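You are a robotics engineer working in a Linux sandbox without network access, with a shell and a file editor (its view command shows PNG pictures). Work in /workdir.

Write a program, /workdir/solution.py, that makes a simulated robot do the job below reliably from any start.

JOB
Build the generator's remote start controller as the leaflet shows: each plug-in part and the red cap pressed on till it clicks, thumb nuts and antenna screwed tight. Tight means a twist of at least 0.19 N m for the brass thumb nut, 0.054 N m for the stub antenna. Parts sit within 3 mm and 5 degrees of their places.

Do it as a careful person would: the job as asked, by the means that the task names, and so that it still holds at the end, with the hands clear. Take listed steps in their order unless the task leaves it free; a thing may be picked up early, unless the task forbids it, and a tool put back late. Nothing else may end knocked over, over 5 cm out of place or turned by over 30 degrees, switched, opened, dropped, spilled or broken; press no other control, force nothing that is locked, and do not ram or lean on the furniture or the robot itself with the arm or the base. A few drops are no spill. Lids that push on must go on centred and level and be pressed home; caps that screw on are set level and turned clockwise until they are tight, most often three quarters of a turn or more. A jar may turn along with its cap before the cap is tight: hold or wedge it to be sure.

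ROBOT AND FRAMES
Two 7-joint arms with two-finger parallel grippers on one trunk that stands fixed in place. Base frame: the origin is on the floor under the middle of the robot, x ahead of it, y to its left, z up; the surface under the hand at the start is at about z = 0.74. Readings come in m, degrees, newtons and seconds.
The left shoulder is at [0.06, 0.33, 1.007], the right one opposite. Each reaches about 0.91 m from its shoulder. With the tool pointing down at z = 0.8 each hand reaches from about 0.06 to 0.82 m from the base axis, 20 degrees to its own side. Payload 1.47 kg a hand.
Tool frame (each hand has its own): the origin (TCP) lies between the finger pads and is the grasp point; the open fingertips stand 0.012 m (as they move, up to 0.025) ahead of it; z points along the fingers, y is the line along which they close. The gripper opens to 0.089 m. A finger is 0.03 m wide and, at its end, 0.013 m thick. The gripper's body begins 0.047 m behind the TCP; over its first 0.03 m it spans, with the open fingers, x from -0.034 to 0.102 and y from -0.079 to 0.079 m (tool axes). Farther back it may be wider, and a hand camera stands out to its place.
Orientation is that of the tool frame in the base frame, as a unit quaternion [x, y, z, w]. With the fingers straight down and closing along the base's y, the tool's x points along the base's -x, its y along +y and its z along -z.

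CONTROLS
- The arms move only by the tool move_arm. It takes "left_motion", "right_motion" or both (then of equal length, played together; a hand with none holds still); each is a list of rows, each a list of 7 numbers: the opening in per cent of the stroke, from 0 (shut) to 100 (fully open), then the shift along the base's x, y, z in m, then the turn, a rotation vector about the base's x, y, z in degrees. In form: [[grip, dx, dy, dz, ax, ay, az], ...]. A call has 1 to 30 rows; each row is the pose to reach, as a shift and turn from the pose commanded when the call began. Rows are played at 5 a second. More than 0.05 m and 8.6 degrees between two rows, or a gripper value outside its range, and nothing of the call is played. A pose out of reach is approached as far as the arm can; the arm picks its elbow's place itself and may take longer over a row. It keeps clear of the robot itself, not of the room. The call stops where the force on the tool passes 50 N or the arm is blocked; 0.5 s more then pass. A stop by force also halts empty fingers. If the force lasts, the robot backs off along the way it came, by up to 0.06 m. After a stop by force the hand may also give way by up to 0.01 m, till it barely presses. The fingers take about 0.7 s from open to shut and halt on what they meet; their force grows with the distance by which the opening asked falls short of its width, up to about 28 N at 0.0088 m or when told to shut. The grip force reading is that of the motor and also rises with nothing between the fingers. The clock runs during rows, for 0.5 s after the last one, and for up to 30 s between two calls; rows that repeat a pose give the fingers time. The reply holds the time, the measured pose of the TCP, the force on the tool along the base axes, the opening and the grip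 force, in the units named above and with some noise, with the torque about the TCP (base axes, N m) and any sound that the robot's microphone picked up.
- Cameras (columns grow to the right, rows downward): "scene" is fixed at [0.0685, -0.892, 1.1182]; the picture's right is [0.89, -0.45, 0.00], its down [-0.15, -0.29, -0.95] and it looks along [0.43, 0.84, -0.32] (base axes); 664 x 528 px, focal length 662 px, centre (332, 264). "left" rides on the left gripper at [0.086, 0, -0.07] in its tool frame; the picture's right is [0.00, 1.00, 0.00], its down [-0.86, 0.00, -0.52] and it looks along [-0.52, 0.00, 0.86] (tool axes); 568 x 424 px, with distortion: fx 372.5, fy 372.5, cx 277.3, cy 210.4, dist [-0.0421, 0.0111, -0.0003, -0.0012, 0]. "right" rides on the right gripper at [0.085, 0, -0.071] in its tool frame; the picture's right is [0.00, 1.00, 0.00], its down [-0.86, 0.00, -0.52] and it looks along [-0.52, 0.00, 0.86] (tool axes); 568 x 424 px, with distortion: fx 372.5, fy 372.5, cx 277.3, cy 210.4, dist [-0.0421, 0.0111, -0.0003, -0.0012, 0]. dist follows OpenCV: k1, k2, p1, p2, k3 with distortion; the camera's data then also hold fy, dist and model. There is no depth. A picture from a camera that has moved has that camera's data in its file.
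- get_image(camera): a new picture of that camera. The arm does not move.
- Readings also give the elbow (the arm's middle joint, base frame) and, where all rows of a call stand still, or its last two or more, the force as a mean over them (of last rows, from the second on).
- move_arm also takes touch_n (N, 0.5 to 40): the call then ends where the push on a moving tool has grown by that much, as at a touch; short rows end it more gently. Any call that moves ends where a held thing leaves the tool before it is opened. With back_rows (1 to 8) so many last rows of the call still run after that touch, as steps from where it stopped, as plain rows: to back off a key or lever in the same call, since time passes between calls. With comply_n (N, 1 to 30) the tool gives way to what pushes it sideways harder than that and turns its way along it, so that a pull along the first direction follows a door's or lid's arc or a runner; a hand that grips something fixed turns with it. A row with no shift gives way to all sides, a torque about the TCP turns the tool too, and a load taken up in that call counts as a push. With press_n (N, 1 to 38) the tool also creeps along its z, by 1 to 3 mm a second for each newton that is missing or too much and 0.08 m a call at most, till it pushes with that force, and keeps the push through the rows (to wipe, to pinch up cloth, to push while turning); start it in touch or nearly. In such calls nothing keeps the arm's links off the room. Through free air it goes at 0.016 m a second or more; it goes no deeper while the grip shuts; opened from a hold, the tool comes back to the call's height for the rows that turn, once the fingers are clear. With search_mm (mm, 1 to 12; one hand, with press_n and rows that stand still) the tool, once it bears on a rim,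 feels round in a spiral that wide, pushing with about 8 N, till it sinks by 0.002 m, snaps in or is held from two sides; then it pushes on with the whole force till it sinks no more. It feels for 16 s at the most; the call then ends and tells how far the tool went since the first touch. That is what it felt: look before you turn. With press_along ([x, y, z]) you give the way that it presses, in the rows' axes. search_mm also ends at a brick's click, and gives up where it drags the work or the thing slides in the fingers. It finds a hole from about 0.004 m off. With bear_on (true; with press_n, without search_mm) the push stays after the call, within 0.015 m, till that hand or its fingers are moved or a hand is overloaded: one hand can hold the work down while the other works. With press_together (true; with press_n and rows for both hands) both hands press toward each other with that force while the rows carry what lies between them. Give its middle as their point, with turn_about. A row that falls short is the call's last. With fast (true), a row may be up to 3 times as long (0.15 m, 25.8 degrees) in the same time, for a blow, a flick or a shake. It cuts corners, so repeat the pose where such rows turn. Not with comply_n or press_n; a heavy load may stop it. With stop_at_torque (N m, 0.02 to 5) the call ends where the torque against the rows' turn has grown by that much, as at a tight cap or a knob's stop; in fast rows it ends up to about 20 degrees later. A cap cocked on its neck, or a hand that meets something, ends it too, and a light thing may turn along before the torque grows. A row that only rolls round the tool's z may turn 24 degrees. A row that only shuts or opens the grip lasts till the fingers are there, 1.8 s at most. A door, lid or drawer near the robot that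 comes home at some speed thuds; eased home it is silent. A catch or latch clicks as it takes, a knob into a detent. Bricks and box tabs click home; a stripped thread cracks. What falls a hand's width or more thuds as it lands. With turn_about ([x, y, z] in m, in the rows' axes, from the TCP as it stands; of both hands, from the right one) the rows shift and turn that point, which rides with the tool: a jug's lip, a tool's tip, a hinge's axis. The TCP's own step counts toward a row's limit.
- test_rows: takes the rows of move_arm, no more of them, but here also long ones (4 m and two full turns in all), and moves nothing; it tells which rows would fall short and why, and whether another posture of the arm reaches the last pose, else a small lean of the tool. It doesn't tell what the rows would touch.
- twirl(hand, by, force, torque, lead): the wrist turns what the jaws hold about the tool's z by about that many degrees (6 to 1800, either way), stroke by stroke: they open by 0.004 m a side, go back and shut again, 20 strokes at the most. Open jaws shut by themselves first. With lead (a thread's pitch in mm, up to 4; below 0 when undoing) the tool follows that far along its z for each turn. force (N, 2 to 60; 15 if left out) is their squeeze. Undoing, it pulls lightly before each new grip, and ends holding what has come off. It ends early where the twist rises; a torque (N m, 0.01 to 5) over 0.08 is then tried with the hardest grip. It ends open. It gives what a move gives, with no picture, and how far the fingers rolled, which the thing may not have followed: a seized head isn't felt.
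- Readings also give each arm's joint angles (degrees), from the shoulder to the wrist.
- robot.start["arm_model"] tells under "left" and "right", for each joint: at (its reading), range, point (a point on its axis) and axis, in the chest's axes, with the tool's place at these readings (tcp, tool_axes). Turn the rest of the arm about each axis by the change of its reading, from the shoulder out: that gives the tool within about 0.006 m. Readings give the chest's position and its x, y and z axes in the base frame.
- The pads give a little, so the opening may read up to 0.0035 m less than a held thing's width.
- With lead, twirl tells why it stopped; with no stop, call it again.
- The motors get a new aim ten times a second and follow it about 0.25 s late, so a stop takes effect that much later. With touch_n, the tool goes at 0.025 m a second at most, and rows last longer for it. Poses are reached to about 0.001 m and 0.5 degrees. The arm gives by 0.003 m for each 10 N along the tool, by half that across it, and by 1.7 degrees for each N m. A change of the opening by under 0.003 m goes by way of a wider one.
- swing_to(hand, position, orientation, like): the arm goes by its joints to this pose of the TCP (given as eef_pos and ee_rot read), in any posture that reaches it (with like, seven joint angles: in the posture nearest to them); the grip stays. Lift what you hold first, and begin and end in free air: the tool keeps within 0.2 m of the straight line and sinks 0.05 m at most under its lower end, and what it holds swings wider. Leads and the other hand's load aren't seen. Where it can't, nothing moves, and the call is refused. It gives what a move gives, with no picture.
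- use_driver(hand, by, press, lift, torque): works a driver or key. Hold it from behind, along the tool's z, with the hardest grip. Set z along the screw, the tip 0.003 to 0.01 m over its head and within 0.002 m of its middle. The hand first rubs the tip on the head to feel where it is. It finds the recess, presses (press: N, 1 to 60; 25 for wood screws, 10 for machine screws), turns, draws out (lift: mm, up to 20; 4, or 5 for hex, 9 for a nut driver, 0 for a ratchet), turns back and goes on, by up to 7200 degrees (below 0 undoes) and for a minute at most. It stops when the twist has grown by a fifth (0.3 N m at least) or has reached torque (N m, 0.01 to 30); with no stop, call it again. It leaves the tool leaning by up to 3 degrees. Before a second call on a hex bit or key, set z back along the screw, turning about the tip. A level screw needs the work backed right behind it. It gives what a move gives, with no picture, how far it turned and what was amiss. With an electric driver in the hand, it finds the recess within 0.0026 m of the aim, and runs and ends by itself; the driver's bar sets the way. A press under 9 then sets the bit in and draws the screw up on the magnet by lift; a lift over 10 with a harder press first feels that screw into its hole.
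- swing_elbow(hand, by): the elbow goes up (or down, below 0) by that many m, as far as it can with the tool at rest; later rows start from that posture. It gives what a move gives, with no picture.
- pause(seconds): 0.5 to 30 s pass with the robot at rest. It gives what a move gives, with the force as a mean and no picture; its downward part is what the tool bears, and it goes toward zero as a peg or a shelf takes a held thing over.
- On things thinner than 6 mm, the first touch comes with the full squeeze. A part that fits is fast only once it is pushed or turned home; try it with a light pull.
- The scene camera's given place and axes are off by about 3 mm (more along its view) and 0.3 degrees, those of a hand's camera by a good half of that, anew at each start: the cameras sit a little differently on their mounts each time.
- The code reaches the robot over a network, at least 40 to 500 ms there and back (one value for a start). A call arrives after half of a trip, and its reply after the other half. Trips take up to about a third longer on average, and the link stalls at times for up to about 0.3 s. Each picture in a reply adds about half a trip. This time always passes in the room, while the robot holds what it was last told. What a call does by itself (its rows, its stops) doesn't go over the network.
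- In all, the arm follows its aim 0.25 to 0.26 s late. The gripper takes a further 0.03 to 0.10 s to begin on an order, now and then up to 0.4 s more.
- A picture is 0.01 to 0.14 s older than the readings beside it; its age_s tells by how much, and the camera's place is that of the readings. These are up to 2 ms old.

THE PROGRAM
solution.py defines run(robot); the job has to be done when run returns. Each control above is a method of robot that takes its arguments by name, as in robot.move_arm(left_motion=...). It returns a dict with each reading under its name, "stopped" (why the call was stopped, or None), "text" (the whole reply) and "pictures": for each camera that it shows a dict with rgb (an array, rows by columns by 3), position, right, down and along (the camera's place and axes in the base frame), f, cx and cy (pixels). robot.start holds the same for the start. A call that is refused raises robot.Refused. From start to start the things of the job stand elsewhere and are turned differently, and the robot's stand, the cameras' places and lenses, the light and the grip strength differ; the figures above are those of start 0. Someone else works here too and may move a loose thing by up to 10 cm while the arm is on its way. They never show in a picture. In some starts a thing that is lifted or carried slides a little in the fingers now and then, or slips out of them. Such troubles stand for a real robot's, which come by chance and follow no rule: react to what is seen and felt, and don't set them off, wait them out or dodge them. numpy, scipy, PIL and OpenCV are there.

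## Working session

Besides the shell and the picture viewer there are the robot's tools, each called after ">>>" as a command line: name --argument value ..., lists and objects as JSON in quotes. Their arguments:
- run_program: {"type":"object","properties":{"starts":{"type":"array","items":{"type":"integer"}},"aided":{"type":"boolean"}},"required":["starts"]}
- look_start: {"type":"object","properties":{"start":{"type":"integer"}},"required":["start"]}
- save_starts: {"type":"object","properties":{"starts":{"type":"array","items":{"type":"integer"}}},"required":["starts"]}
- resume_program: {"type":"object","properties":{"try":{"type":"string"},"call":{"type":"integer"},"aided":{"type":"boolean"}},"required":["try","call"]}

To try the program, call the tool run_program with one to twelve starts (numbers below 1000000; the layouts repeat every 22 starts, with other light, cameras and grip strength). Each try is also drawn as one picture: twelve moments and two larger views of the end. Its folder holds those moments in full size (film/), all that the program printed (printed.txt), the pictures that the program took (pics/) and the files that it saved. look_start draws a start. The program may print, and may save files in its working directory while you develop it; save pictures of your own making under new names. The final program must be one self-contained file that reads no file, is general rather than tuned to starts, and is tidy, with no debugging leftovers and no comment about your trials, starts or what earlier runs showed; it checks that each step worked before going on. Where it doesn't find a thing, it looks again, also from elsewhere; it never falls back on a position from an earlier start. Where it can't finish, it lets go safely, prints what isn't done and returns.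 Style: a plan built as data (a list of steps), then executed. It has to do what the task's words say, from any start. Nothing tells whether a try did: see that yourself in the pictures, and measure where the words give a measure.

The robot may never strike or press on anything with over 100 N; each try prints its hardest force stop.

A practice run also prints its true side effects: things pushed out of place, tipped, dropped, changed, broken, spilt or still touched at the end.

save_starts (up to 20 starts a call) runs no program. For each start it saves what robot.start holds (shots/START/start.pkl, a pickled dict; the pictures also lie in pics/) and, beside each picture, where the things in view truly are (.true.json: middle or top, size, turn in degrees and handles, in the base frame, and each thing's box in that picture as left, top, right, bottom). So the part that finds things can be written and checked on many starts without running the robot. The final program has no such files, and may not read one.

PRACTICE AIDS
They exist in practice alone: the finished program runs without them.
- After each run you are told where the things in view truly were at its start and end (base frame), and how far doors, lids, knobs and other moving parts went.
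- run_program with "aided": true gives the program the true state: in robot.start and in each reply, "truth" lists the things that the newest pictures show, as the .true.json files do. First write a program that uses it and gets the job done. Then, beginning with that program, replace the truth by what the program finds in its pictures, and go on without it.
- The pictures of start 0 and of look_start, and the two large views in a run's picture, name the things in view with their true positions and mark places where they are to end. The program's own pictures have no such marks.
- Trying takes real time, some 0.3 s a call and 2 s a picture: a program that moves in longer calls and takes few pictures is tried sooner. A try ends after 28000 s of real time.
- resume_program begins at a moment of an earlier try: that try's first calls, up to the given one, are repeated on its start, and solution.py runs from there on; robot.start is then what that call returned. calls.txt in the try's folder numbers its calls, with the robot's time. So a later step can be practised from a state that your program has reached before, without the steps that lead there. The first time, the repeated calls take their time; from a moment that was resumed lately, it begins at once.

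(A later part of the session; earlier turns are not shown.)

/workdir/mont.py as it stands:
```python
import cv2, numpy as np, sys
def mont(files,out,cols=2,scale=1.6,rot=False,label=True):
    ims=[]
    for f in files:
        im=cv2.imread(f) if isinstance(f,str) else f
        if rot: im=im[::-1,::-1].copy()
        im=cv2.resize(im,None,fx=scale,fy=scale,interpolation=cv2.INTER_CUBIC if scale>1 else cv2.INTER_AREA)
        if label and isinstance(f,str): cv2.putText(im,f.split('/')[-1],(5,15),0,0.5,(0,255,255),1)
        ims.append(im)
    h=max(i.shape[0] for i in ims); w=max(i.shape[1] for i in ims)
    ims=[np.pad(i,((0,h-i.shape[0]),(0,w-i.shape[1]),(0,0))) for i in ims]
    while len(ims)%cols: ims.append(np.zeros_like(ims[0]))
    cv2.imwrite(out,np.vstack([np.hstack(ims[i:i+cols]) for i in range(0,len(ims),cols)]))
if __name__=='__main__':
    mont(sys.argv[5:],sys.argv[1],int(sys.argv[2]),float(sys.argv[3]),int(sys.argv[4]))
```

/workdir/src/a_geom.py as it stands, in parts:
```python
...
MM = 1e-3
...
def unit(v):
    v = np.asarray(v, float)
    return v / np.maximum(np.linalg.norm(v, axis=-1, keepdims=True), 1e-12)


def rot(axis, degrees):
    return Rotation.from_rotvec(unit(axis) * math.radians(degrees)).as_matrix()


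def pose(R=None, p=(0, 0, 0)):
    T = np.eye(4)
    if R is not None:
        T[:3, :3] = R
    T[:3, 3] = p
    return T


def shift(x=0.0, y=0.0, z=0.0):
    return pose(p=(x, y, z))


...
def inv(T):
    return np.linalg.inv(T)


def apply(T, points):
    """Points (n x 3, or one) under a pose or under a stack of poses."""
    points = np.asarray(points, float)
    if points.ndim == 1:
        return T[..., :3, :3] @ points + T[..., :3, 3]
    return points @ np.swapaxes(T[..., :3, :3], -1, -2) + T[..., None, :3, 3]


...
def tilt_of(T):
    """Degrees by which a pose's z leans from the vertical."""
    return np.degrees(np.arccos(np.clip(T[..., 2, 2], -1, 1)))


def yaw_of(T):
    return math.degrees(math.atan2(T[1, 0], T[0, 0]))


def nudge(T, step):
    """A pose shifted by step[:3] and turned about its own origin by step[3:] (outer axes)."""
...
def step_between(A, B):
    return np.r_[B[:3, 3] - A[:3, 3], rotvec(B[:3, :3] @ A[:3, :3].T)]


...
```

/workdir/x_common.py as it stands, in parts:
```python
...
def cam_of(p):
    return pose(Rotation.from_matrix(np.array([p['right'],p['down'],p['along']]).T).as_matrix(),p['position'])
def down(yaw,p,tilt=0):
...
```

View /workdir/v/a.png

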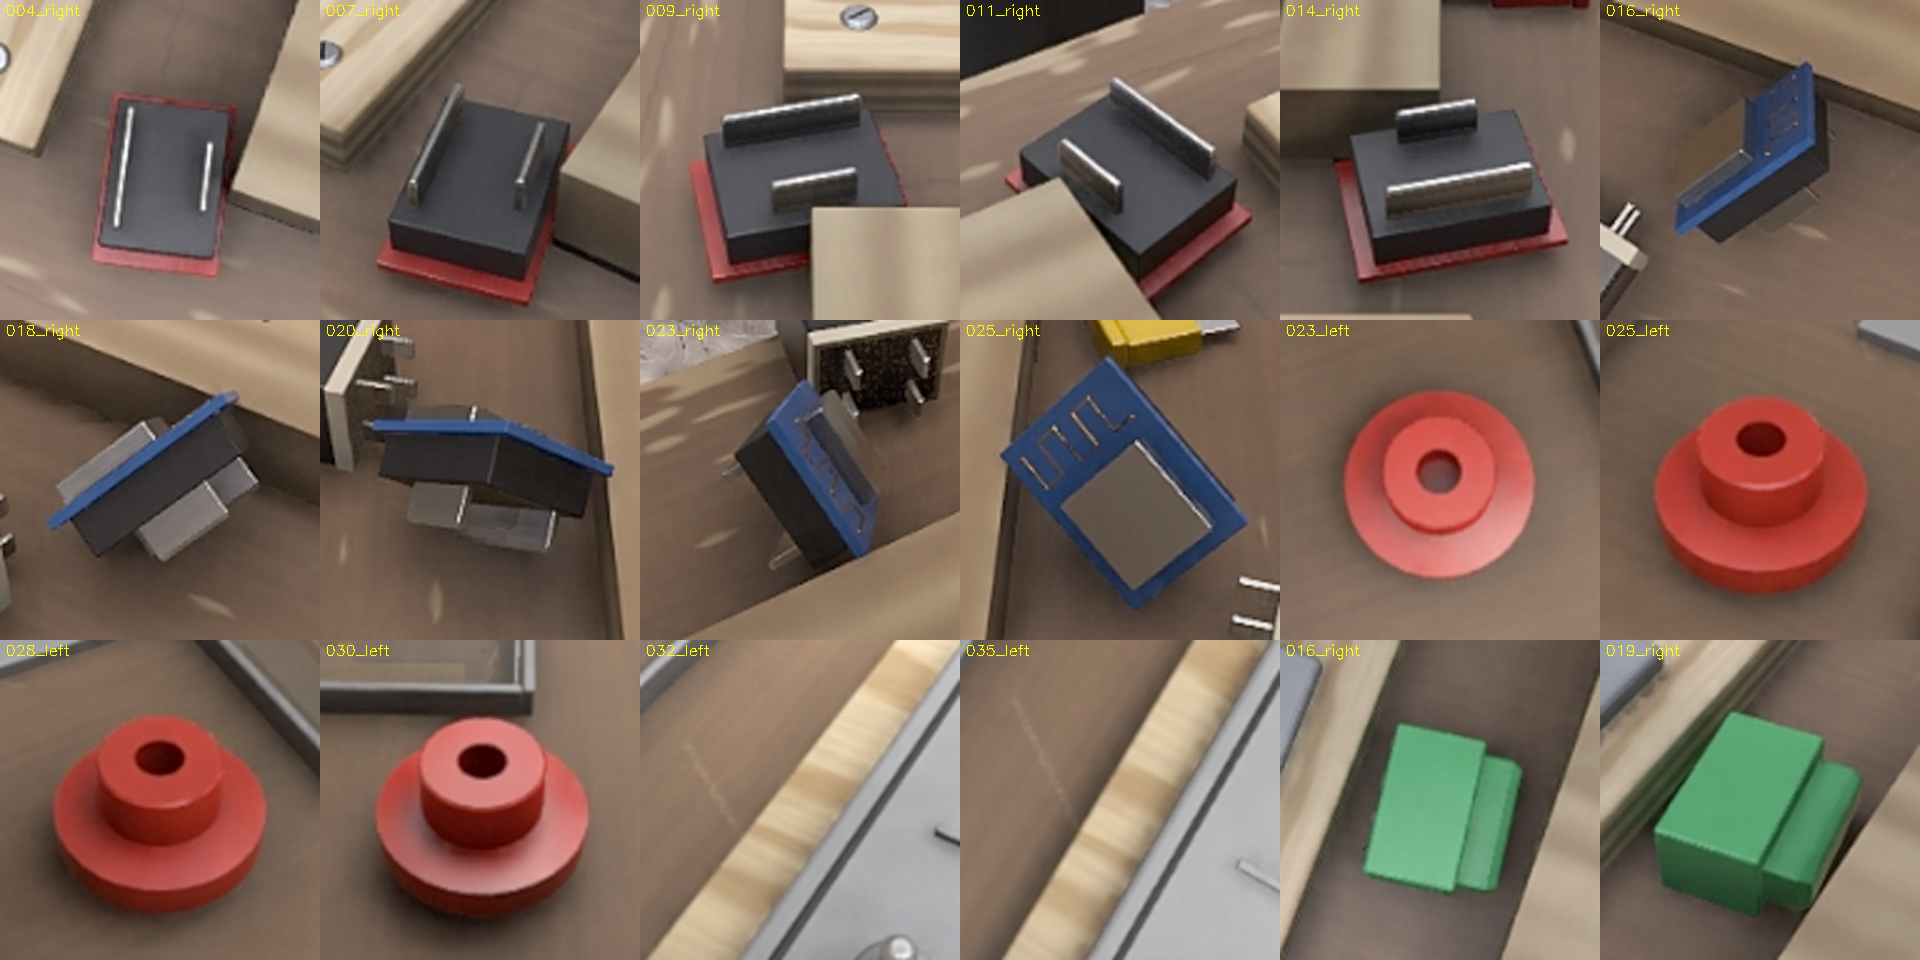

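View /workdir/v/b.png

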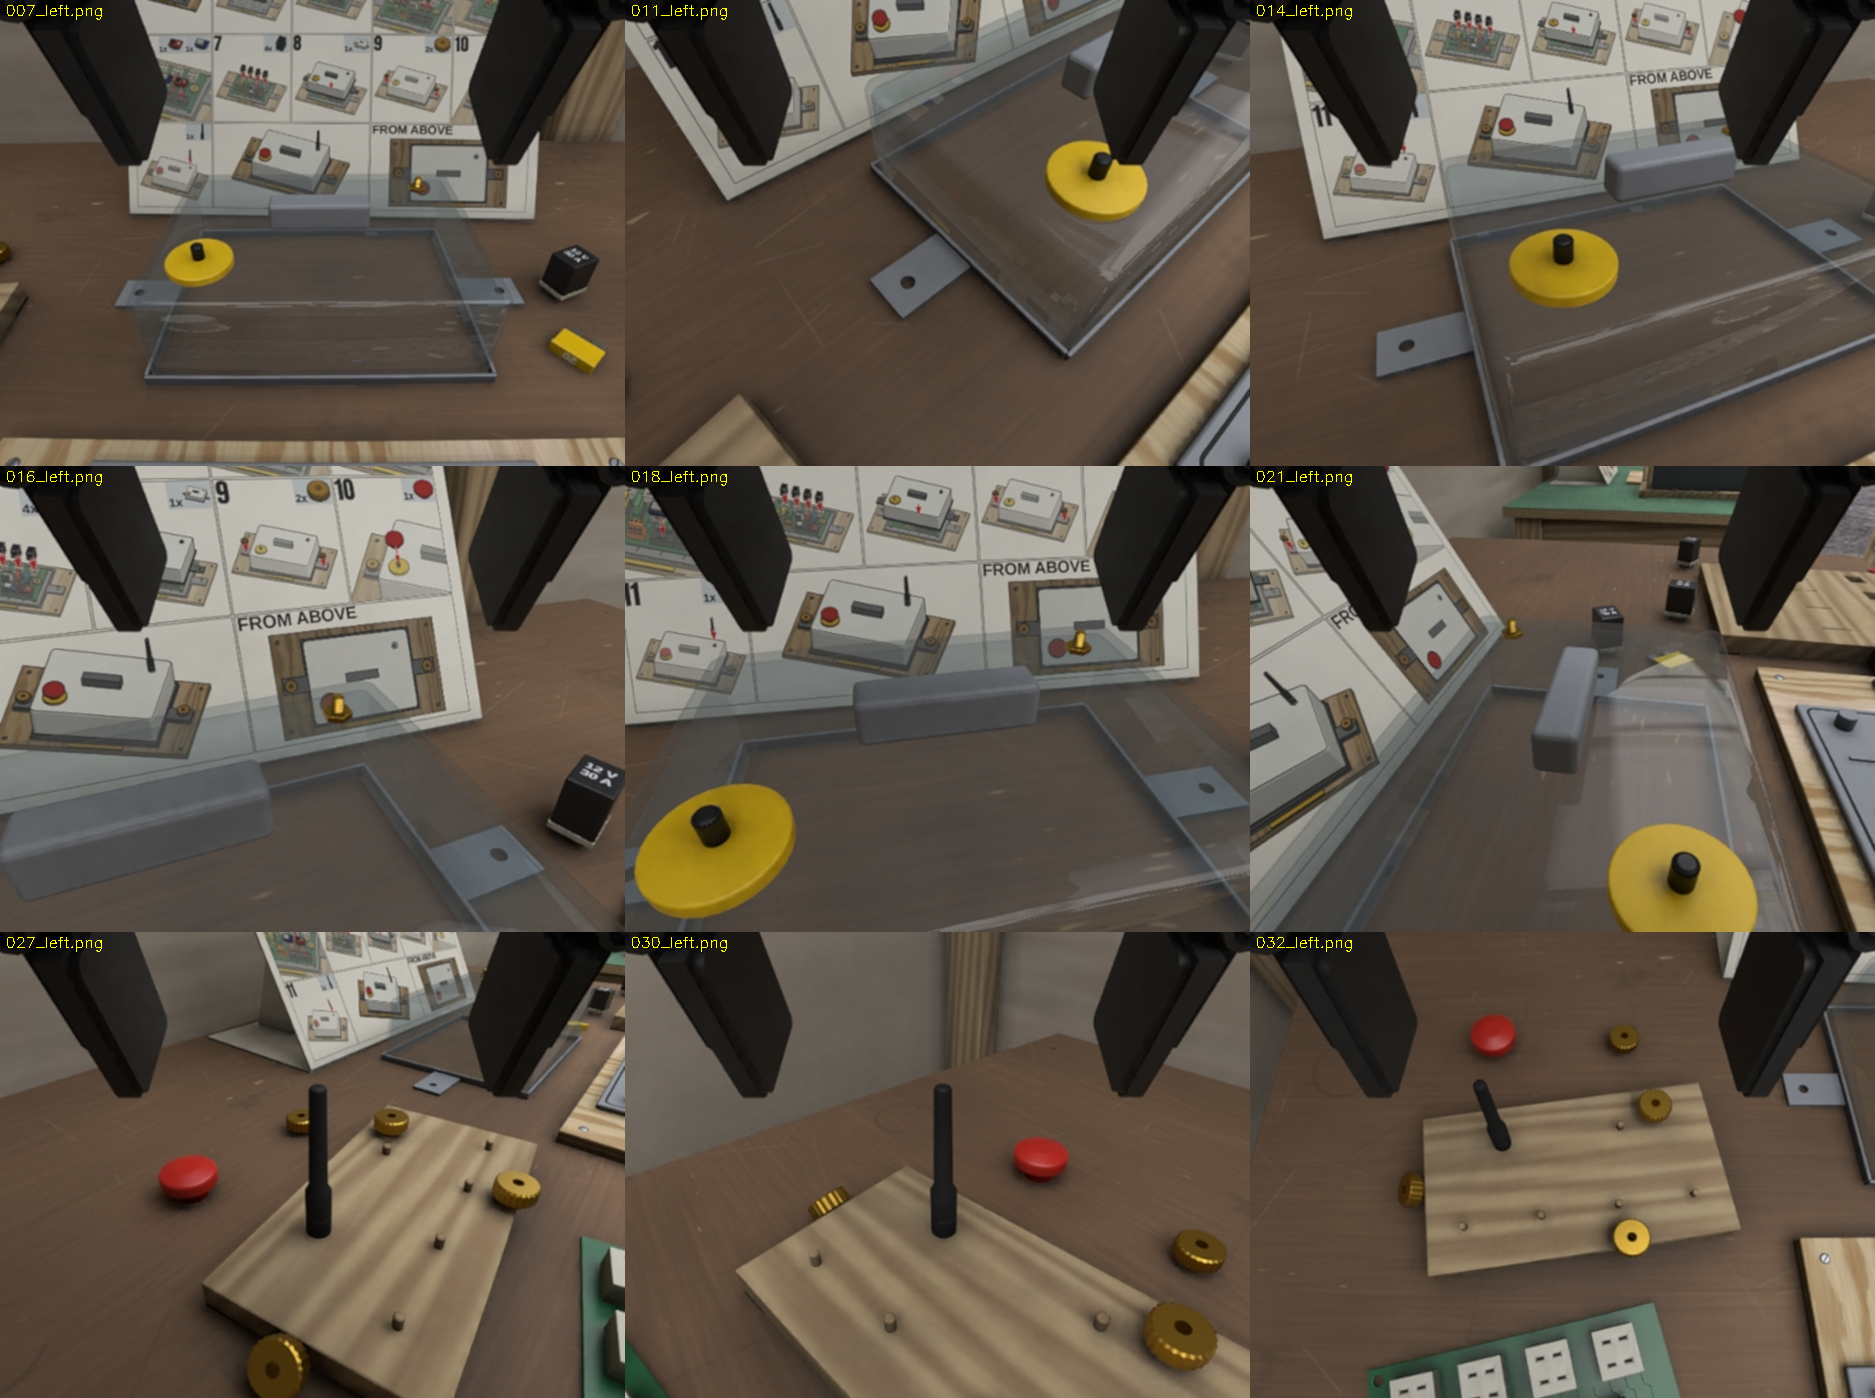

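```bash
cd /workdir; cat > src/b_shape.py <<'EOF'
# ---------------------------------------------------------------- shapes (given in mm)

class Solid:
    """A convex solid between two level polygons. Flat ones are marks on a surface."""

    def __init__(self, lower, upper, material, smooth=False):
        n = len(lower)
        self.material, self.smooth = material, smooth
        self.corners = v = np.vstack([lower, upper]) * MM
        ring = np.arange(n)
        after, before = np.roll(ring, -1), np.roll(ring, 1)
        sides = unit(np.cross(v[after] - v[ring], v[ring + n] - v[ring]))
        self.normals = np.vstack([sides, -Z, Z])
        self.offsets = np.r_[np.sum(sides * v[:n], 1), -v[0, 2], v[n, 2]]
        self.faces = [[i, j, j + n, i + n] for i, j in zip(ring, after)] + [list(ring), list(ring + n)]
        # each edge: its two corners, its two faces, and whether it shows only as an outline
        self.edges = np.vstack([np.c_[ring, after, ring, 0 * ring + n, 0 * ring],
                                np.c_[ring + n, after + n, ring, 0 * ring + n + 1, 0 * ring],
                                np.c_[ring, ring + n, before, ring, 0 * ring + smooth]])
        self.flat = np.ptp(v, axis=0).min() < 0.15 * MM


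def box(material, width, depth, z0, z1, x=0.0, y=0.0):
    outline = np.array([(-1, -1), (1, -1), (1, 1), (-1, 1)]) * (width / 2, depth / 2) + (x, y)
    return Solid(np.c_[outline, [z0] * 4], np.c_[outline, [z1] * 4], material)


def disc(material, diameter, z0, z1, x=0.0, y=0.0, top=None):
    a = np.linspace(0, 2 * np.pi, 24 if diameter > 12 else 12, endpoint=False)
    ring = np.c_[np.cos(a), np.sin(a)] / 2
    return Solid(np.c_[ring * diameter + (x, y), 0 * a + z0], np.c_[ring * (top or diameter) + (x, y), 0 * a + z1],
                 material, smooth=True)


class Hull:
    """The planes of several convex solids, to tell what they hide or contain."""

    def __init__(self, placed):
        placed = [(s, T) for s, T in placed if not s.flat]
        self.empty = not placed
        if placed:
            self.normals = np.vstack([s.normals @ T[:3, :3].T for s, T in placed]).astype(np.float32)
            self.offsets = np.concatenate([s.offsets + s.normals @ T[:3, :3].T @ T[:3, 3] for s, T in placed]).astype(np.float32)
            self.first = np.cumsum([0] + [len(s.normals) for s, _ in placed[:-1]])

    def depth(self, points):
        """How deep each point lies inside (below 0: outside)."""
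        if self.empty:
            return np.full(len(points), -1.0)
        out = self.normals @ points.T.astype(np.float32) - self.offsets[:, None]
        return -np.maximum.reduceat(out, self.first).min(0)

    def hides(self, points, eye, margin=-0.1 * MM):
        if self.empty or not len(points):
            return np.zeros(len(points), bool)
        here = self.normals @ points.T.astype(np.float32) - (self.offsets[:, None] + np.float32(margin))
        there = (self.normals @ eye.astype(np.float32) - self.offsets - np.float32(margin))[:, None]
        slope = there - here
        t = -here / np.where(np.abs(slope) < 1e-9, np.float32(1e-9), slope)
        enters = np.maximum.reduceat(np.where(slope < 0, t, 0), self.first)
        leaves = np.minimum.reduceat(np.where(slope >= 0, t, 1), self.first)
        return (np.maximum(enters, 0) < np.minimum(leaves, 1)).any(0)


class Shape:
    """A thing made of solids, with points along its edges for fitting it to pictures."""

    def __init__(self, solids, pitch=2.0):
        self.solids = solids
        self.hull = Hull([(s, np.eye(4)) for s in solids])
        self.corners = np.vstack([s.corners for s in solids])
        self.low, self.high = self.corners.min(0), self.corners.max(0)
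        self.middle = (self.low + self.high) / 2
        self.radius = np.linalg.norm(self.corners - self.middle, axis=1).max()
        rows = []
        for k, s in enumerate(solids):
            for i, j, f, g, outline in s.edges:
                a, b = s.corners[i], s.corners[j]
                length = np.linalg.norm(b - a)
                if length < 0.5 * MM or (s.flat and not self.faces_outward(s, f, g)):
                    continue
                n = max(1, round(length / (pitch * MM)))
                for t in (np.arange(n) + 0.5) / n:
                    rows.append(np.r_[a + t * (b - a), (b - a) / length, s.normals[f], s.normals[g], outline, length / n, k, i, j, t])
        rows = np.array(rows)
        rows = rows[self.hull.depth(rows[:, :3]) < 0.1 * MM]
        self.points, self.tangents, self.one_side, self.other_side = np.split(rows[:, :12], 4, axis=1)
        self.outline_only, self.lengths = rows[:, 12] > 0, rows[:, 13]
        self.source = rows[:, 14:]

    def faces_outward(self, mark, *faces):
        thin = np.abs(mark.normals[list(faces), np.argmin(np.ptp(mark.corners, axis=0))]) > 0.9
        probe = mark.corners.mean(0) + 0.3 * MM * mark.normals[list(faces)]
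        return np.any(thin & (self.hull.depth(probe) < 0))

    def edges_seen(self, eye):
        """The edge points that show from a place given in the shape's own frame."""
        sight = unit(eye - self.points)
        a, b = np.sum(sight * self.one_side, 1), np.sum(sight * self.other_side, 1)
        seen = np.flatnonzero(np.where(self.outline_only, a * b < 0, np.maximum(a, b) > 0.05))
        return seen[~self.hull.hides(self.points[seen], eye)]

EOF
cat > src/c_view.py <<'EOF'
# ---------------------------------------------------------------- pictures

class Camera:
    """A hand camera and the correction to its stated place."""

    def __init__(self):
        self.fix = np.eye(4)
        self.balance = np.ones(3)


class View:
    def __init__(self, picture, camera):
        self.rgb, self.camera = np.ascontiguousarray(picture['rgb']), camera
        axes = np.array([picture['right'], picture['down'], picture['along']], float).T
        self.stated = pose(Rotation.from_matrix(axes).as_matrix(), picture['position'])
        self.f = np.array([picture['f'], picture.get('fy', picture['f'])], np.float32)
        self.centre = np.array([picture['cx'], picture['cy']], np.float32)
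        self.dist = [float(d) for d in picture.get('dist', [0] * 5)]
        self.size = np.array(self.rgb.shape[1::-1])
        self.blockers = []

    @property
    def place(self):
        return self.stated @ self.camera.fix

    def pixels(self, local):
        """Pixels of points given in the camera's frame."""
        z = np.maximum(local[..., 2], 1e-3)
        x, y = local[..., 0] / z, local[..., 1] / z
        k1, k2, p1, p2, k3 = self.dist
        r = np.minimum(x * x + y * y, 1.5)
        radial = 1 + r * (k1 + r * (k2 + r * k3)) + 2 * (p1 * y + p2 * x)
        return np.stack([x * radial + p2 * r, y * radial + p1 * r], -1) * self.f + self.centre

    def project(self, points):
        return self.pixels(apply(inv(self.place), points))

    def inside(self, uv, border=3):
        return np.all((uv >= border) & (uv < self.size - border), -1)


def sample(image, uv, border=0):
    """An image's values at pixels (rows x columns x 2)."""
    return cv2.remap(image, uv.astype(np.float32), None, cv2.INTER_LINEAR, borderValue=border)


def edge_matches(shape, T, view, reach, hull=None):
    """Pairs the shape's visible edge points with the picture's edges within `reach` pixels."""
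    place = view.place
    seen = shape.edges_seen(apply(inv(T), place[:3, 3]))
    points = apply(T, shape.points[seen])
    local = apply(inv(place), points)
    uv = view.pixels(local)
    keep = view.inside(uv, reach + 3) & (local[:, 2] > 0.03)
    for blocker in view.blockers + ([hull] if hull else []):
        keep[keep] = ~blocker.hides(points[keep], place[:3, 3], margin=0.3 * MM)
    if keep.sum() < 3:
        return None
    seen, points, local, uv = seen[keep], points[keep], local[keep], uv[keep]
    along = view.pixels(local + shape.lengths[seen, None] * shape.tangents[seen] @ (place[:3, :3].T @ T[:3, :3]).T) - uv
    length = np.linalg.norm(along, axis=1)
    along = unit(along)
    across = along[:, ::-1] * (1, -1)
    steps = np.arange(-2 * reach - 2, 2 * reach + 3) / 2
    lines = uv[:, None] + steps[:, None] * across[:, None]
    side = (along * np.minimum(length / 3, 1.5)[:, None])[:, None]
    colours = sum(sample(view.rgb, lines + k * side).astype(np.float32) for k in (-1, 0, 1)) / 3
    slope = np.linalg.norm(colours[:, 2:] - colours[:, :-2], axis=2)
    slope = cv2.GaussianBlur(slope, (3, 1), 0.7)
    left, mid, right = slope[:, :-2], slope[:, 1:-1], slope[:, 2:]
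    merit = np.sqrt(mid) * np.exp(-0.5 * (steps[2:-2] / (0.7 * reach)) ** 2) * ((mid >= left) & (mid > right))
    best = np.arange(len(uv)), merit.argmax(1)
    curve = np.minimum(left[best] - 2 * mid[best] + right[best], -1e-6)
    miss = steps[2:-2][best[1]] + 0.25 * np.clip((left[best] - right[best]) / curve, -1, 1)
    strength = np.where(merit[best] > 0, mid[best] ** 2 / (mid[best] ** 2 + 10.0 ** 2), 0)
    pull = np.c_[across, -np.sum(across * local[:, :2], 1) / local[:, 2]] * (view.f[0] / local[:, 2:])
    return dict(seen=seen, points=points, local=local, pull=pull, miss=miss, strength=strength, length=length, uv=uv)


def robust_weights(match, reach):
    return match['strength'] * np.minimum(match['length'], 4) / (1 + (match['miss'] / (0.3 * reach)) ** 2) ** 2


def pose_columns(match, view, origin):
    """How a shift and a turn about `origin` move the matched points across their edges."""
    pull = match['pull'] @ view.place[:3, :3].T
    return np.hstack([pull, np.cross(match['points'] - origin, pull)])


def fit_edges(shape, T, views, reaches=(4, 3, 2, 2), hull=None, sigma=None, anchor=None):
    """The pose at which the shape's edges lie on those of the pictures.

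    `sigma` (three shifts, three turns) holds it near `anchor`, which is the first pose unless given."""
    anchor = T if anchor is None else anchor
    stiffness = 1 / np.asarray([0.01] * 3 + [0.5] * 3 if sigma is None else sigma) ** 2
    centre = shift(*shape.middle)
    for reach in reaches:
        H, g = np.diag(stiffness), stiffness * step_between(T @ centre, anchor @ centre)
        for view in views:
            match = edge_matches(shape, T, view, reach, hull)
            if match:
                J, w = pose_columns(match, view, apply(T, shape.middle)), robust_weights(match, reach)
                H, g = H + J.T @ (J * w[:, None]), g + J.T @ (w * match['miss'])
        T = nudge(T @ centre, np.linalg.solve(H, g)) @ inv(centre)
    return T


def edge_support(shape, T, views, hull=None):
    """The length of the shape's edges, in pixels, that the pictures confirm, and that they should show."""
    found = total = 0.0
    for view in views:
        match = edge_matches(shape, T, view, 2, hull)
        if match:
            found += np.sum(match['length'] * match['strength'] * np.exp(-0.5 * (match['miss'] / 0.8) ** 2))
            total += match['length'].sum()
    return found, total

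EOF
cat > dev.py <<'EOF'
import json,glob,pickle,time,sys,os
for _f in ['a_geom','b_shape','c_view']: exec(open(f'/workdir/src/{_f}.py').read())
from mont import mont
np.set_printoptions(precision=3,suppress=True,linewidth=170)
def load_view(f,cam):
    p=json.load(open(f[:-4]+'.json')); p['rgb']=cv2.imread(f)[...,::-1]
    v=View(p,cam); v.name=f; return v
def load_run(d,start=False):
    cams={h:Camera() for h in('left','right')}
    return [load_view(f,cams[f[:-4].split('_')[-1]]) for f in sorted(glob.glob(d+'/pics/*.png')) if 'scene' not in f and (start or '/000_' not in f)],cams
def truth(st):
    th={}
    for c in ['scene','left','right']:
        for t in json.load(open(f'/workdir/shots/{st%22}/pics/000_{c}.true.json'))['things']: th[(t['name'],tuple(t['centre']))]=t
    return list(th.values())
def ortho(view,T,xr,yr,z=0,res=0.25,grid=10):
    xs=np.arange(xr[0],xr[1],res); ys=np.arange(yr[1],yr[0],-res)
    P=np.stack(np.broadcast_arrays(xs[None],ys[:,None],z),-1)*MM
    uv=view.project(apply(T,P.reshape(-1,3))).reshape(len(ys),len(xs),2)
    im=cv2.remap(view.rgb,uv.astype(np.float32),None,cv2.INTER_CUBIC)[...,::-1].copy()
    if grid:
        for x in range(int(np.ceil(xr[0]/grid))*grid,xr[1],grid):
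            u=int((x-xr[0])/res)
            for y in range(int(np.ceil(yr[0]/grid))*grid,yr[1],grid):
                cv2.drawMarker(im,(u,int((yr[1]-y)/res)),(255,0,255),cv2.MARKER_CROSS,4)
                if x==0: cv2.putText(im,str(y),(2,int((yr[1]-y)/res)+4),0,0.35,(0,255,255))
            cv2.putText(im,str(x),(u-8,10),0,0.35,(0,255,255))
    return im
def overlay(view,items,scale=3,half=None,hull=None,centre=None):
    im=view.rgb[...,::-1]; o=np.zeros(2)
    if half:
        s,T=items[0]; c=view.project(apply(T,s.middle) if centre is None else centre); o=np.round(c-half)
        im=cv2.warpAffine(np.ascontiguousarray(im),np.array([[1,0,-o[0]],[0,1,-o[1]]]),(2*half,2*half))
    im=cv2.resize(im,None,fx=scale,fy=scale,interpolation=cv2.INTER_CUBIC)
    for k,(s,T) in enumerate(items):
        seen=s.edges_seen(apply(inv(T),view.place[:3,3]))
        P=s.points[seen]; d=s.tangents[seen]*s.lengths[seen,None]*0.3
        a=(view.project(apply(T,P-d))-o+0.5)*scale-0.5; b=(view.project(apply(T,P+d))-o+0.5)*scale-0.5
        for p,q in zip(a,b):
            if np.abs(p).max()<5000: cv2.line(im,tuple((p*16).astype(int)),tuple((q*16).astype(int)),[(255,255,0),(255,0,255),(0,255,255)][k%3],1,cv2.LINE_AA,4)
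    return im
EOF
python3 - <<'EOF'
exec(open('dev.py').read())
V,c=load_run('runs/005_start0'); print([(i,v.name[-12:],v.place[:3,3]) for i,v in enumerate(V)])
Tb=pose(rot(Z,-179),(0.454,0.464,0.74))
a=ortho(V[0],Tb,(-105,105),(-75,75),12,0.2)
Tq=pose(rot(Z,-90),(0.48,0.062,0.74))
b=ortho(V[10],Tq,(-175,175),(-110,110),16,0.3333)
mont([a,b],'v/a.png',1,1)
EOF
```

```text
[(0, '005_left.png', array([0.446, 0.464, 0.994])), (1, '007_left.png', array([0.312, 0.464, 0.896])), (2, '010_left.png', array([0.454, 0.605, 0.896])), (3, '012_left.png', array([0.596, 0.463, 0.896])), (4, '015_left.png', array([0.455, 0.322, 0.896])), (5, '017_left.png', array([0.505, 0.48 , 0.914])), (6, '019_left.png', array([0.404, 0.48 , 0.913])), (7, '021_left.png', array([0.404, 0.419, 0.914])), (8, '024_left.png', array([0.503, 0.42 , 0.914])), (9, '027_left.png', array([0.455, 0.668, 0.837])), (10, '030_left.png', array([0.48 , 0.071, 1.034])), (11, '033_left.png', array([0.48 , 0.238, 0.932])), (12, '036_left.png', array([0.303, 0.062, 0.931])), (13, '038_left.png', array([ 0.48 , -0.115,  0.931])), (14, '041_left.png', array([0.658, 0.062, 0.931])), (15, '043_left.png', array([ 0.362, -0.049,  0.84 ])), (16, '046_left.png', array([ 0.457, -0.049,  0.924])), (17, '048_left.png', array([0.361, 0.171, 0.839])), (18, '051_left.png', array([0.456, 0.172, 0.923]))]
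```

View /workdir/v/a.png

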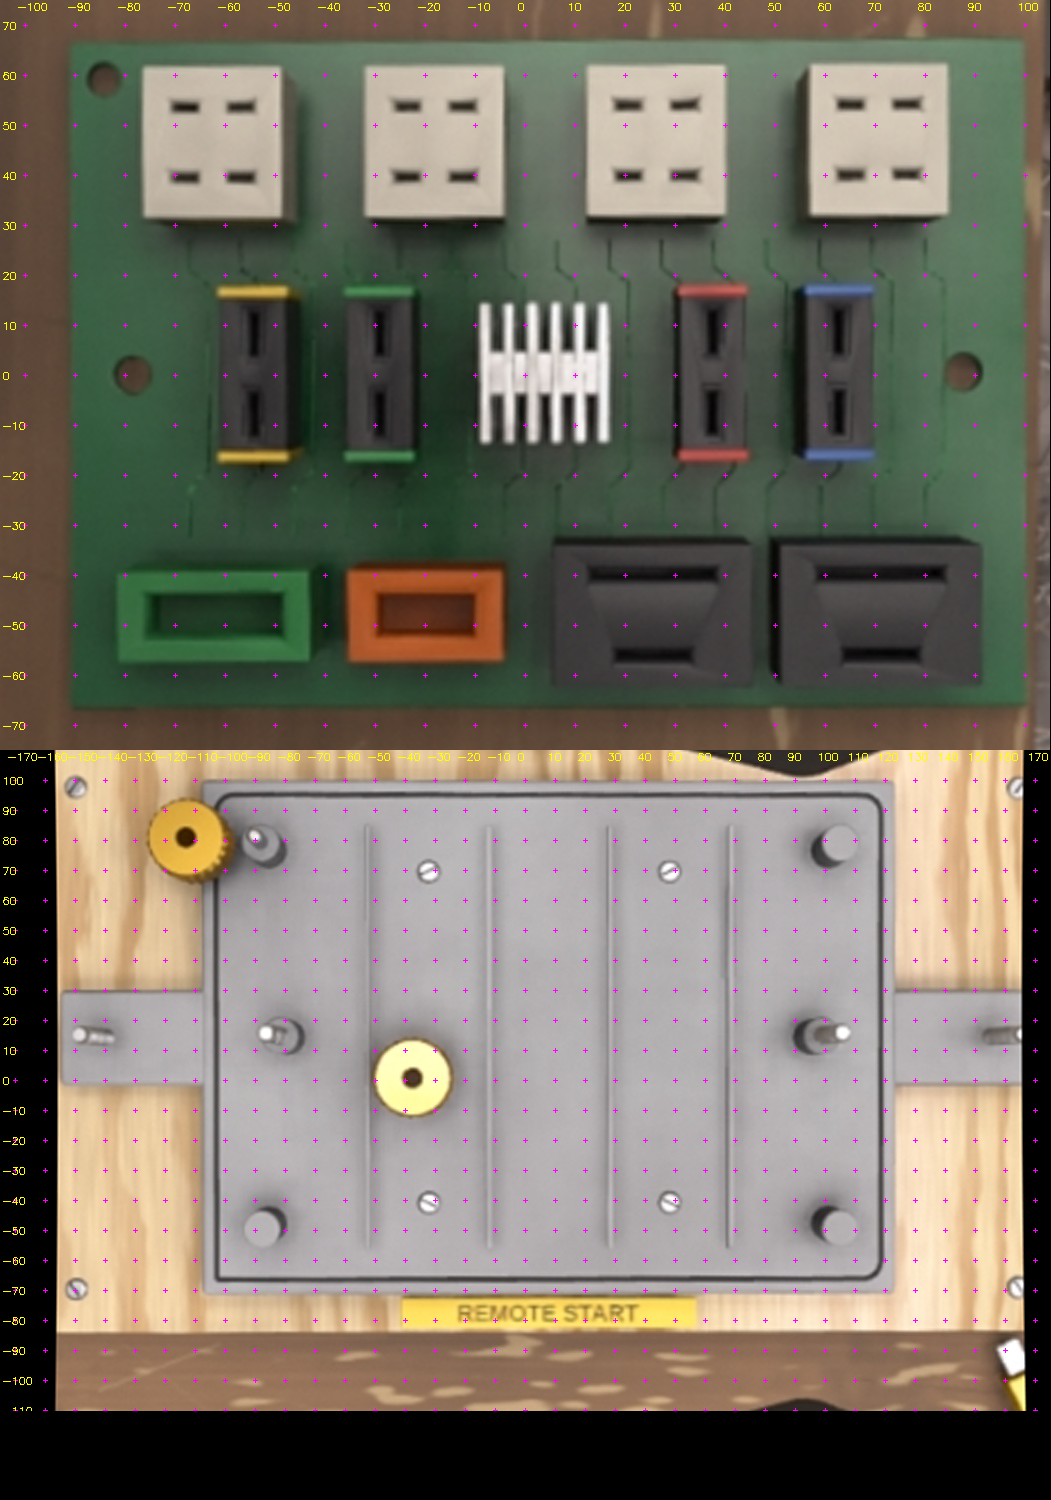

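```bash
cd /workdir; cat >> src/c_view.py <<'EOF'

def calibrate(placed, views, reaches=(9, 7, 5, 4, 3, 3, 2, 2)):
    """Fits the cameras' corrections together with the poses of level things; gives the new poses."""
    cameras = list({id(v.camera): v.camera for v in views}.values())
    poses = [T for _, T in placed]
    n = 6 * (len(poses) + len(cameras))
    sigma = np.r_[np.tile([0.02, 0.02, 0.01, 1e-6, 1e-6, 0.2], len(poses)), np.tile([0.002] * 3 + [0.004] * 3, len(cameras))]
    for reach in reaches:
        H, g = np.diag(1 / sigma ** 2), np.zeros(n)
        g[6 * len(poses):] = np.concatenate([step_between(c.fix, np.eye(4)) for c in cameras]) / sigma[6 * len(poses):] ** 2
        for (k, (shape, _)), view in itertools.product(enumerate(placed), views):
            match = edge_matches(shape, poses[k], view, reach)
            if match:
                c = len(poses) + cameras.index(view.camera)
                J = np.hstack([pose_columns(match, view, poses[k][:3, 3]), -match['pull'], -np.cross(match['local'], match['pull'])])
                w, slots = robust_weights(match, reach), np.r_[6 * k:6 * k + 6, 6 * c:6 * c + 6]
                H[np.ix_(slots, slots)] += J.T @ (J * w[:, None])
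                g[slots] += J.T @ (w * match['miss'])
        steps = np.linalg.solve(H, g).reshape(-1, 6)
        poses = [nudge(T, step) for T, step in zip(poses, steps)]
        for camera, step in zip(cameras, steps[len(poses):]):
            camera.fix = camera.fix @ nudge(np.eye(4), step)
    return poses

EOF
cat >> dev.py <<'EOF'
def fit_dims(build,par,insts,free,reaches=(4,3,3,2,2,2),level=False,cal=True,prior=1.5,verbose=True):
    """insts: list of [T, views]; par: dict name->mm"""
    cams=list({id(v.camera):v.camera for _,vs in insts for v in vs}.values())
    p0=dict(par); par=dict(par)
    for reach in reaches:
        S=build(par)
        def pts(S2):
            src=S.source; k,i,j,t=src[:,0].astype(int),src[:,1].astype(int),src[:,2].astype(int),src[:,3:]
            first=np.cumsum([0]+[len(s.corners) for s in S2.solids])[k]
            return S2.corners[first+i]*(1-t)+S2.corners[first+j]*t
        D=np.array([(pts(build({**par,n:par[n]+0.01}))-S.points)/0.01 for n in free]).reshape(len(free),-1,3)
        nf=len(free); n=nf+6*len(insts)+6*len(cams)
        sig=np.r_[[prior]*nf,np.tile([0.02]*3+([1e-6,1e-6] if level else [0.3,0.3])+[0.3],len(insts)),np.tile([0.002]*3+[0.004]*3 if cal else [1e-7]*6,len(cams))]
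        H=np.diag(1/sig**2); g=np.zeros(n); g[:nf]=[(p0[k]-par[k])/prior**2 for k in free]
        if cal: g[nf+6*len(insts):]=np.concatenate([step_between(c.fix,np.eye(4)) for c in cams])/sig[nf+6*len(insts):]**2
        res=[]
        for k,(T,vs) in enumerate(insts):
            for v in vs:
                m=edge_matches(S,T,v,reach)
                if not m: continue
                pl=m['pull']@v.place[:3,:3].T@T[:3,:3]
                J=np.hstack([np.einsum('fni,ni->nf',D[:,m['seen']],pl),pose_columns(m,v,T[:3,3]),-m['pull'],-np.cross(m['local'],m['pull'])])
                c=cams.index(v.camera)+len(insts)
                sl=np.r_[0:nf,nf+6*k:nf+6*k+6,nf+6*c:nf+6*c+6]; w=robust_weights(m,reach)
                H[np.ix_(sl,sl)]+=J.T@(J*w[:,None]); g[sl]+=J.T@(w*m['miss']); res.append(np.abs(m['miss'][m['strength']>0.5]))
        st=np.linalg.solve(H,g)
        for k,nm in enumerate(free): par[nm]+=st[k]
        st=st[nf:].reshape(-1,6)
        for k in range(len(insts)): insts[k][0]=nudge(insts[k][0],st[k])
        for c,s in zip(cams,st[len(insts):]): c.fix=c.fix@nudge(np.eye(4),s)
    if verbose:
        print('median miss',np.median(np.concatenate(res)).round(3),', '.join('%s=%.2f'%(k,par[k]) for k in free))
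        for T,_ in insts: print('  pose',(T[:3,3]*1000).round(2),round(yaw_of(T),2),tilt_of(T).round(1))
        if cal:
            for c in cams: print('  cam',step_between(np.eye(4),c.fix)*np.r_[[1000]*3,[57.3]*3])
    return par
EOF
cat > m_board.py <<'EOF'
exec(open('dev.py').read())
def board(p):
    t=p['t']; s=[box('g',p['W'],p['D'],0,t)]
    for x in (-p['hx'],p['hx']): s.append(disc('h',p['hd'],t,t+.05,x,0))
    s.append(disc('h',p['hd'],t,t+.05,p['kx'],p['ky']))
    for i in range(4):
        x=p['r%d'%i]; s.append(box('c',p['rw'],p['rd'],t,p['rz'],x,p['ry']))
        for a in(-1,1):
            for b in(-1,1): s.append(box('k',p['sw'],p['sd'],p['rz'],p['rz']+.05,x+a*p['sx'],p['ry']+b*p['sy']))
        x=p['f%d'%i]; s.append(box('k',p['fw'],p['fd'],t,p['fz'],x,p['fy']))
        for b in(-1,1):
            s.append(box('y',p['fw'],p['fe'],t,p['fz'],x,p['fy']+b*(p['fd']+p['fe'])/2))
            s.append(box('k',p['fsw'],p['fsd'],p['fz'],p['fz']+.05,x,p['fy']+b*p['fsy']))
    for i in range(2):
        x=p['t%d'%i]; s.append(box('g',p['tw%d'%i],p['td'],t,p['tz'],x,p['ty']))
        s.append(box('k',p['pw%d'%i],p['pd'],p['tz'],p['tz']+.05,x,p['ty']))
        x=p['m%d'%i]; s.append(box('k',p['mw'],p['md'],t,p['mz'],x,p['my']))
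        s.append(box('k',p['ml'],p['mt'],p['mz'],p['mz']+.05,x,p['my']+p['msy']))
        s.append(box('k',p['ms'],p['mt'],p['mz'],p['mz']+.05,x,p['my']-p['msy']))
    s.append(box('w',p['kw'],p['kd'],t,p['kz']))
    return Shape(s,3)
pb=dict(t=2,W=200,D=140,hx=87,hd=8,kx=-93,ky=62,r0=-66,r1=-22,r2=22,r3=66,rw=28,rd=30,rz=12,ry=46.5,sw=5.5,sd=2,sx=5.5,sy=7,f0=-58,f1=-33,f2=33,f3=58,fw=14,fd=31,fe=2,fz=12,fy=0,fsw=2,fsd=9,fsy=8,t0=-66,t1=-24,tw0=38,tw1=31,td=18,tz=12,ty=-48,pw0=28,pw1=21,pd=9,m0=21,m1=66,mw=40,md=28,mz=12,my=-48,ml=26,ms=16,mt=2.5,msy=8,kw=26,kd=28,kz=30)
def base(p):
    z=p['pz']; s=[box('w',p['W'],p['D'],0,p['wz']),box('g',p['pw'],p['pd'],p['wz'],z)]
    for a in(-1,1):
        s.append(box('g',p['ex']-p['pw']/2,p['ed'],p['wz'],z,a*(p['ex']+p['pw']/2)/2))
        s.append(disc('m',p['sd'],z,p['ez'],a*p['esx']))
        s.append(disc('g',p['qd'],z,p['qz'],a*p['sx'])); s.append(disc('m',p['sd'],p['qz'],p['sz'],a*p['sx']))
        for b in(-1,1):
            s.append(disc('g',p['qd'],z,p['qz'],a*p['qx'],b*p['qy']))
            s.append(disc('m',p['cd'],z,z+.05,a*p['cx'],b*p['cy']))
            s.append(disc('m',p['cd'],p['wz'],p['wz']+.05,a*p['wx'],b*p['wy']))
        s.append(box('k',p['gt'],p['gd']-14,z,z+.05,a*p['gw']/2)); s.append(box('k',p['gw']-14,p['gt'],z,z+.05,0,a*p['gd']/2))
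    s.append(disc('m',p['kd'],p['qz'],p['kz'],-p['qx'],p['qy']))
    s.append(box('y',p['lw'],p['ld'],p['wz'],p['wz']+.05,0,p['ly']))
    return Shape(s,3)
pq=dict(W=340,D=200,wz=12,pz=16,pw=229,pd=170,ex=162,ed=31,sd=5,ez=34,esx=150,qd=12,qz=24,sx=87,sz=40,qx=93,qy=62,cd=7,cx=40,cy=55,wx=159,wy=85,gt=2,gd=161,gw=221,kd=5,kz=32,lw=100,ld=11,ly=-93)
if __name__=='__main__':
    V,c=load_run('runs/005_start0')
    Tb=pose(rot(Z,-179),(0.454,0.464,0.74)); Tq=pose(rot(Z,-90),(0.4945,0.055,0.74))
    Tb,Tq=calibrate([(board(pb),Tb),(base(pq),Tq)],V,(12,10,8,7,6,5,4,3))
    I=[[Tb,V[:10]]]
    pb=fit_dims(board,pb,I,[k for k in pb if k not in('W','D','t')],level=True,reaches=(5,4,4,3,3,2,2,2,2))
    J=[[Tq,V[10:]]]
    pq=fit_dims(base,pq,J,list(pq),level=True,reaches=(8,6,5,4,4,3,3,2,2,2,2),cal=False,prior=3)
    mont([overlay(V[9],[(board(pb),I[0][0])],2.4,200)[130:-200],overlay(V[1],[(board(pb),I[0][0])],2.4,200)[130:-200],overlay(V[17],[(base(pq),J[0][0])],1.7),overlay(V[12],[(base(pq),J[0][0])],1.7)],'v/a.png',2,1,1)
    pickle.dump((pb,pq,c['left'].fix),open('dims0.pkl','wb'))
EOF
time python3 m_board.py
```

```text
median miss 0.416 hx=87.41, hd=7.56, kx=-92.88, ky=63.07, r0=-66.37, r1=-22.27, r2=21.82, r3=65.92, rw=27.52, rd=29.99, rz=15.15, ry=45.85, sw=5.71, sd=1.86, sx=5.66, sy=6.99, f0=-58.31, f1=-33.23, f2=32.89, f3=57.90, fw=13.20, fd=30.98, fe=1.75, fz=15.31, fy=-0.24, fsw=2.12, fsd=8.69, fsy=8.03, t0=-66.31, t1=-24.23, tw0=38.13, tw1=30.52, td=17.79, tz=15.15, ty=-48.29, pw0=27.60, pw1=19.71, pd=9.03, m0=20.77, m1=65.86, mw=39.86, md=27.83, mz=15.23, my=-48.22, ml=25.88, ms=15.72, mt=2.84, msy=8.06, kw=24.83, kd=26.06, kz=32.27
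  pose [454.13 463.62 738.02] -178.92 0.0
  cam [ 0.969  1.206  0.533 -0.366 -0.134  0.093]
median miss 0.483 W=344.00, D=199.46, wz=8.52, pz=14.43, pw=227.66, pd=169.59, ex=164.56, ed=30.32, sd=4.23, ez=32.40, esx=149.35, qd=11.60, qz=23.18, sx=86.49, sz=39.04, qx=93.91, qy=61.96, cd=4.87, cx=39.38, cy=55.16, wx=160.33, wy=86.14, gt=1.79, gd=161.46, gw=222.60, kd=4.47, kz=31.28, lw=103.25, ld=10.92, ly=-93.97
  pose [494.93  52.1  740.73] -90.07 0.0
real	1m35.104s
user	2m58.520s
sys	0m0.721s
```

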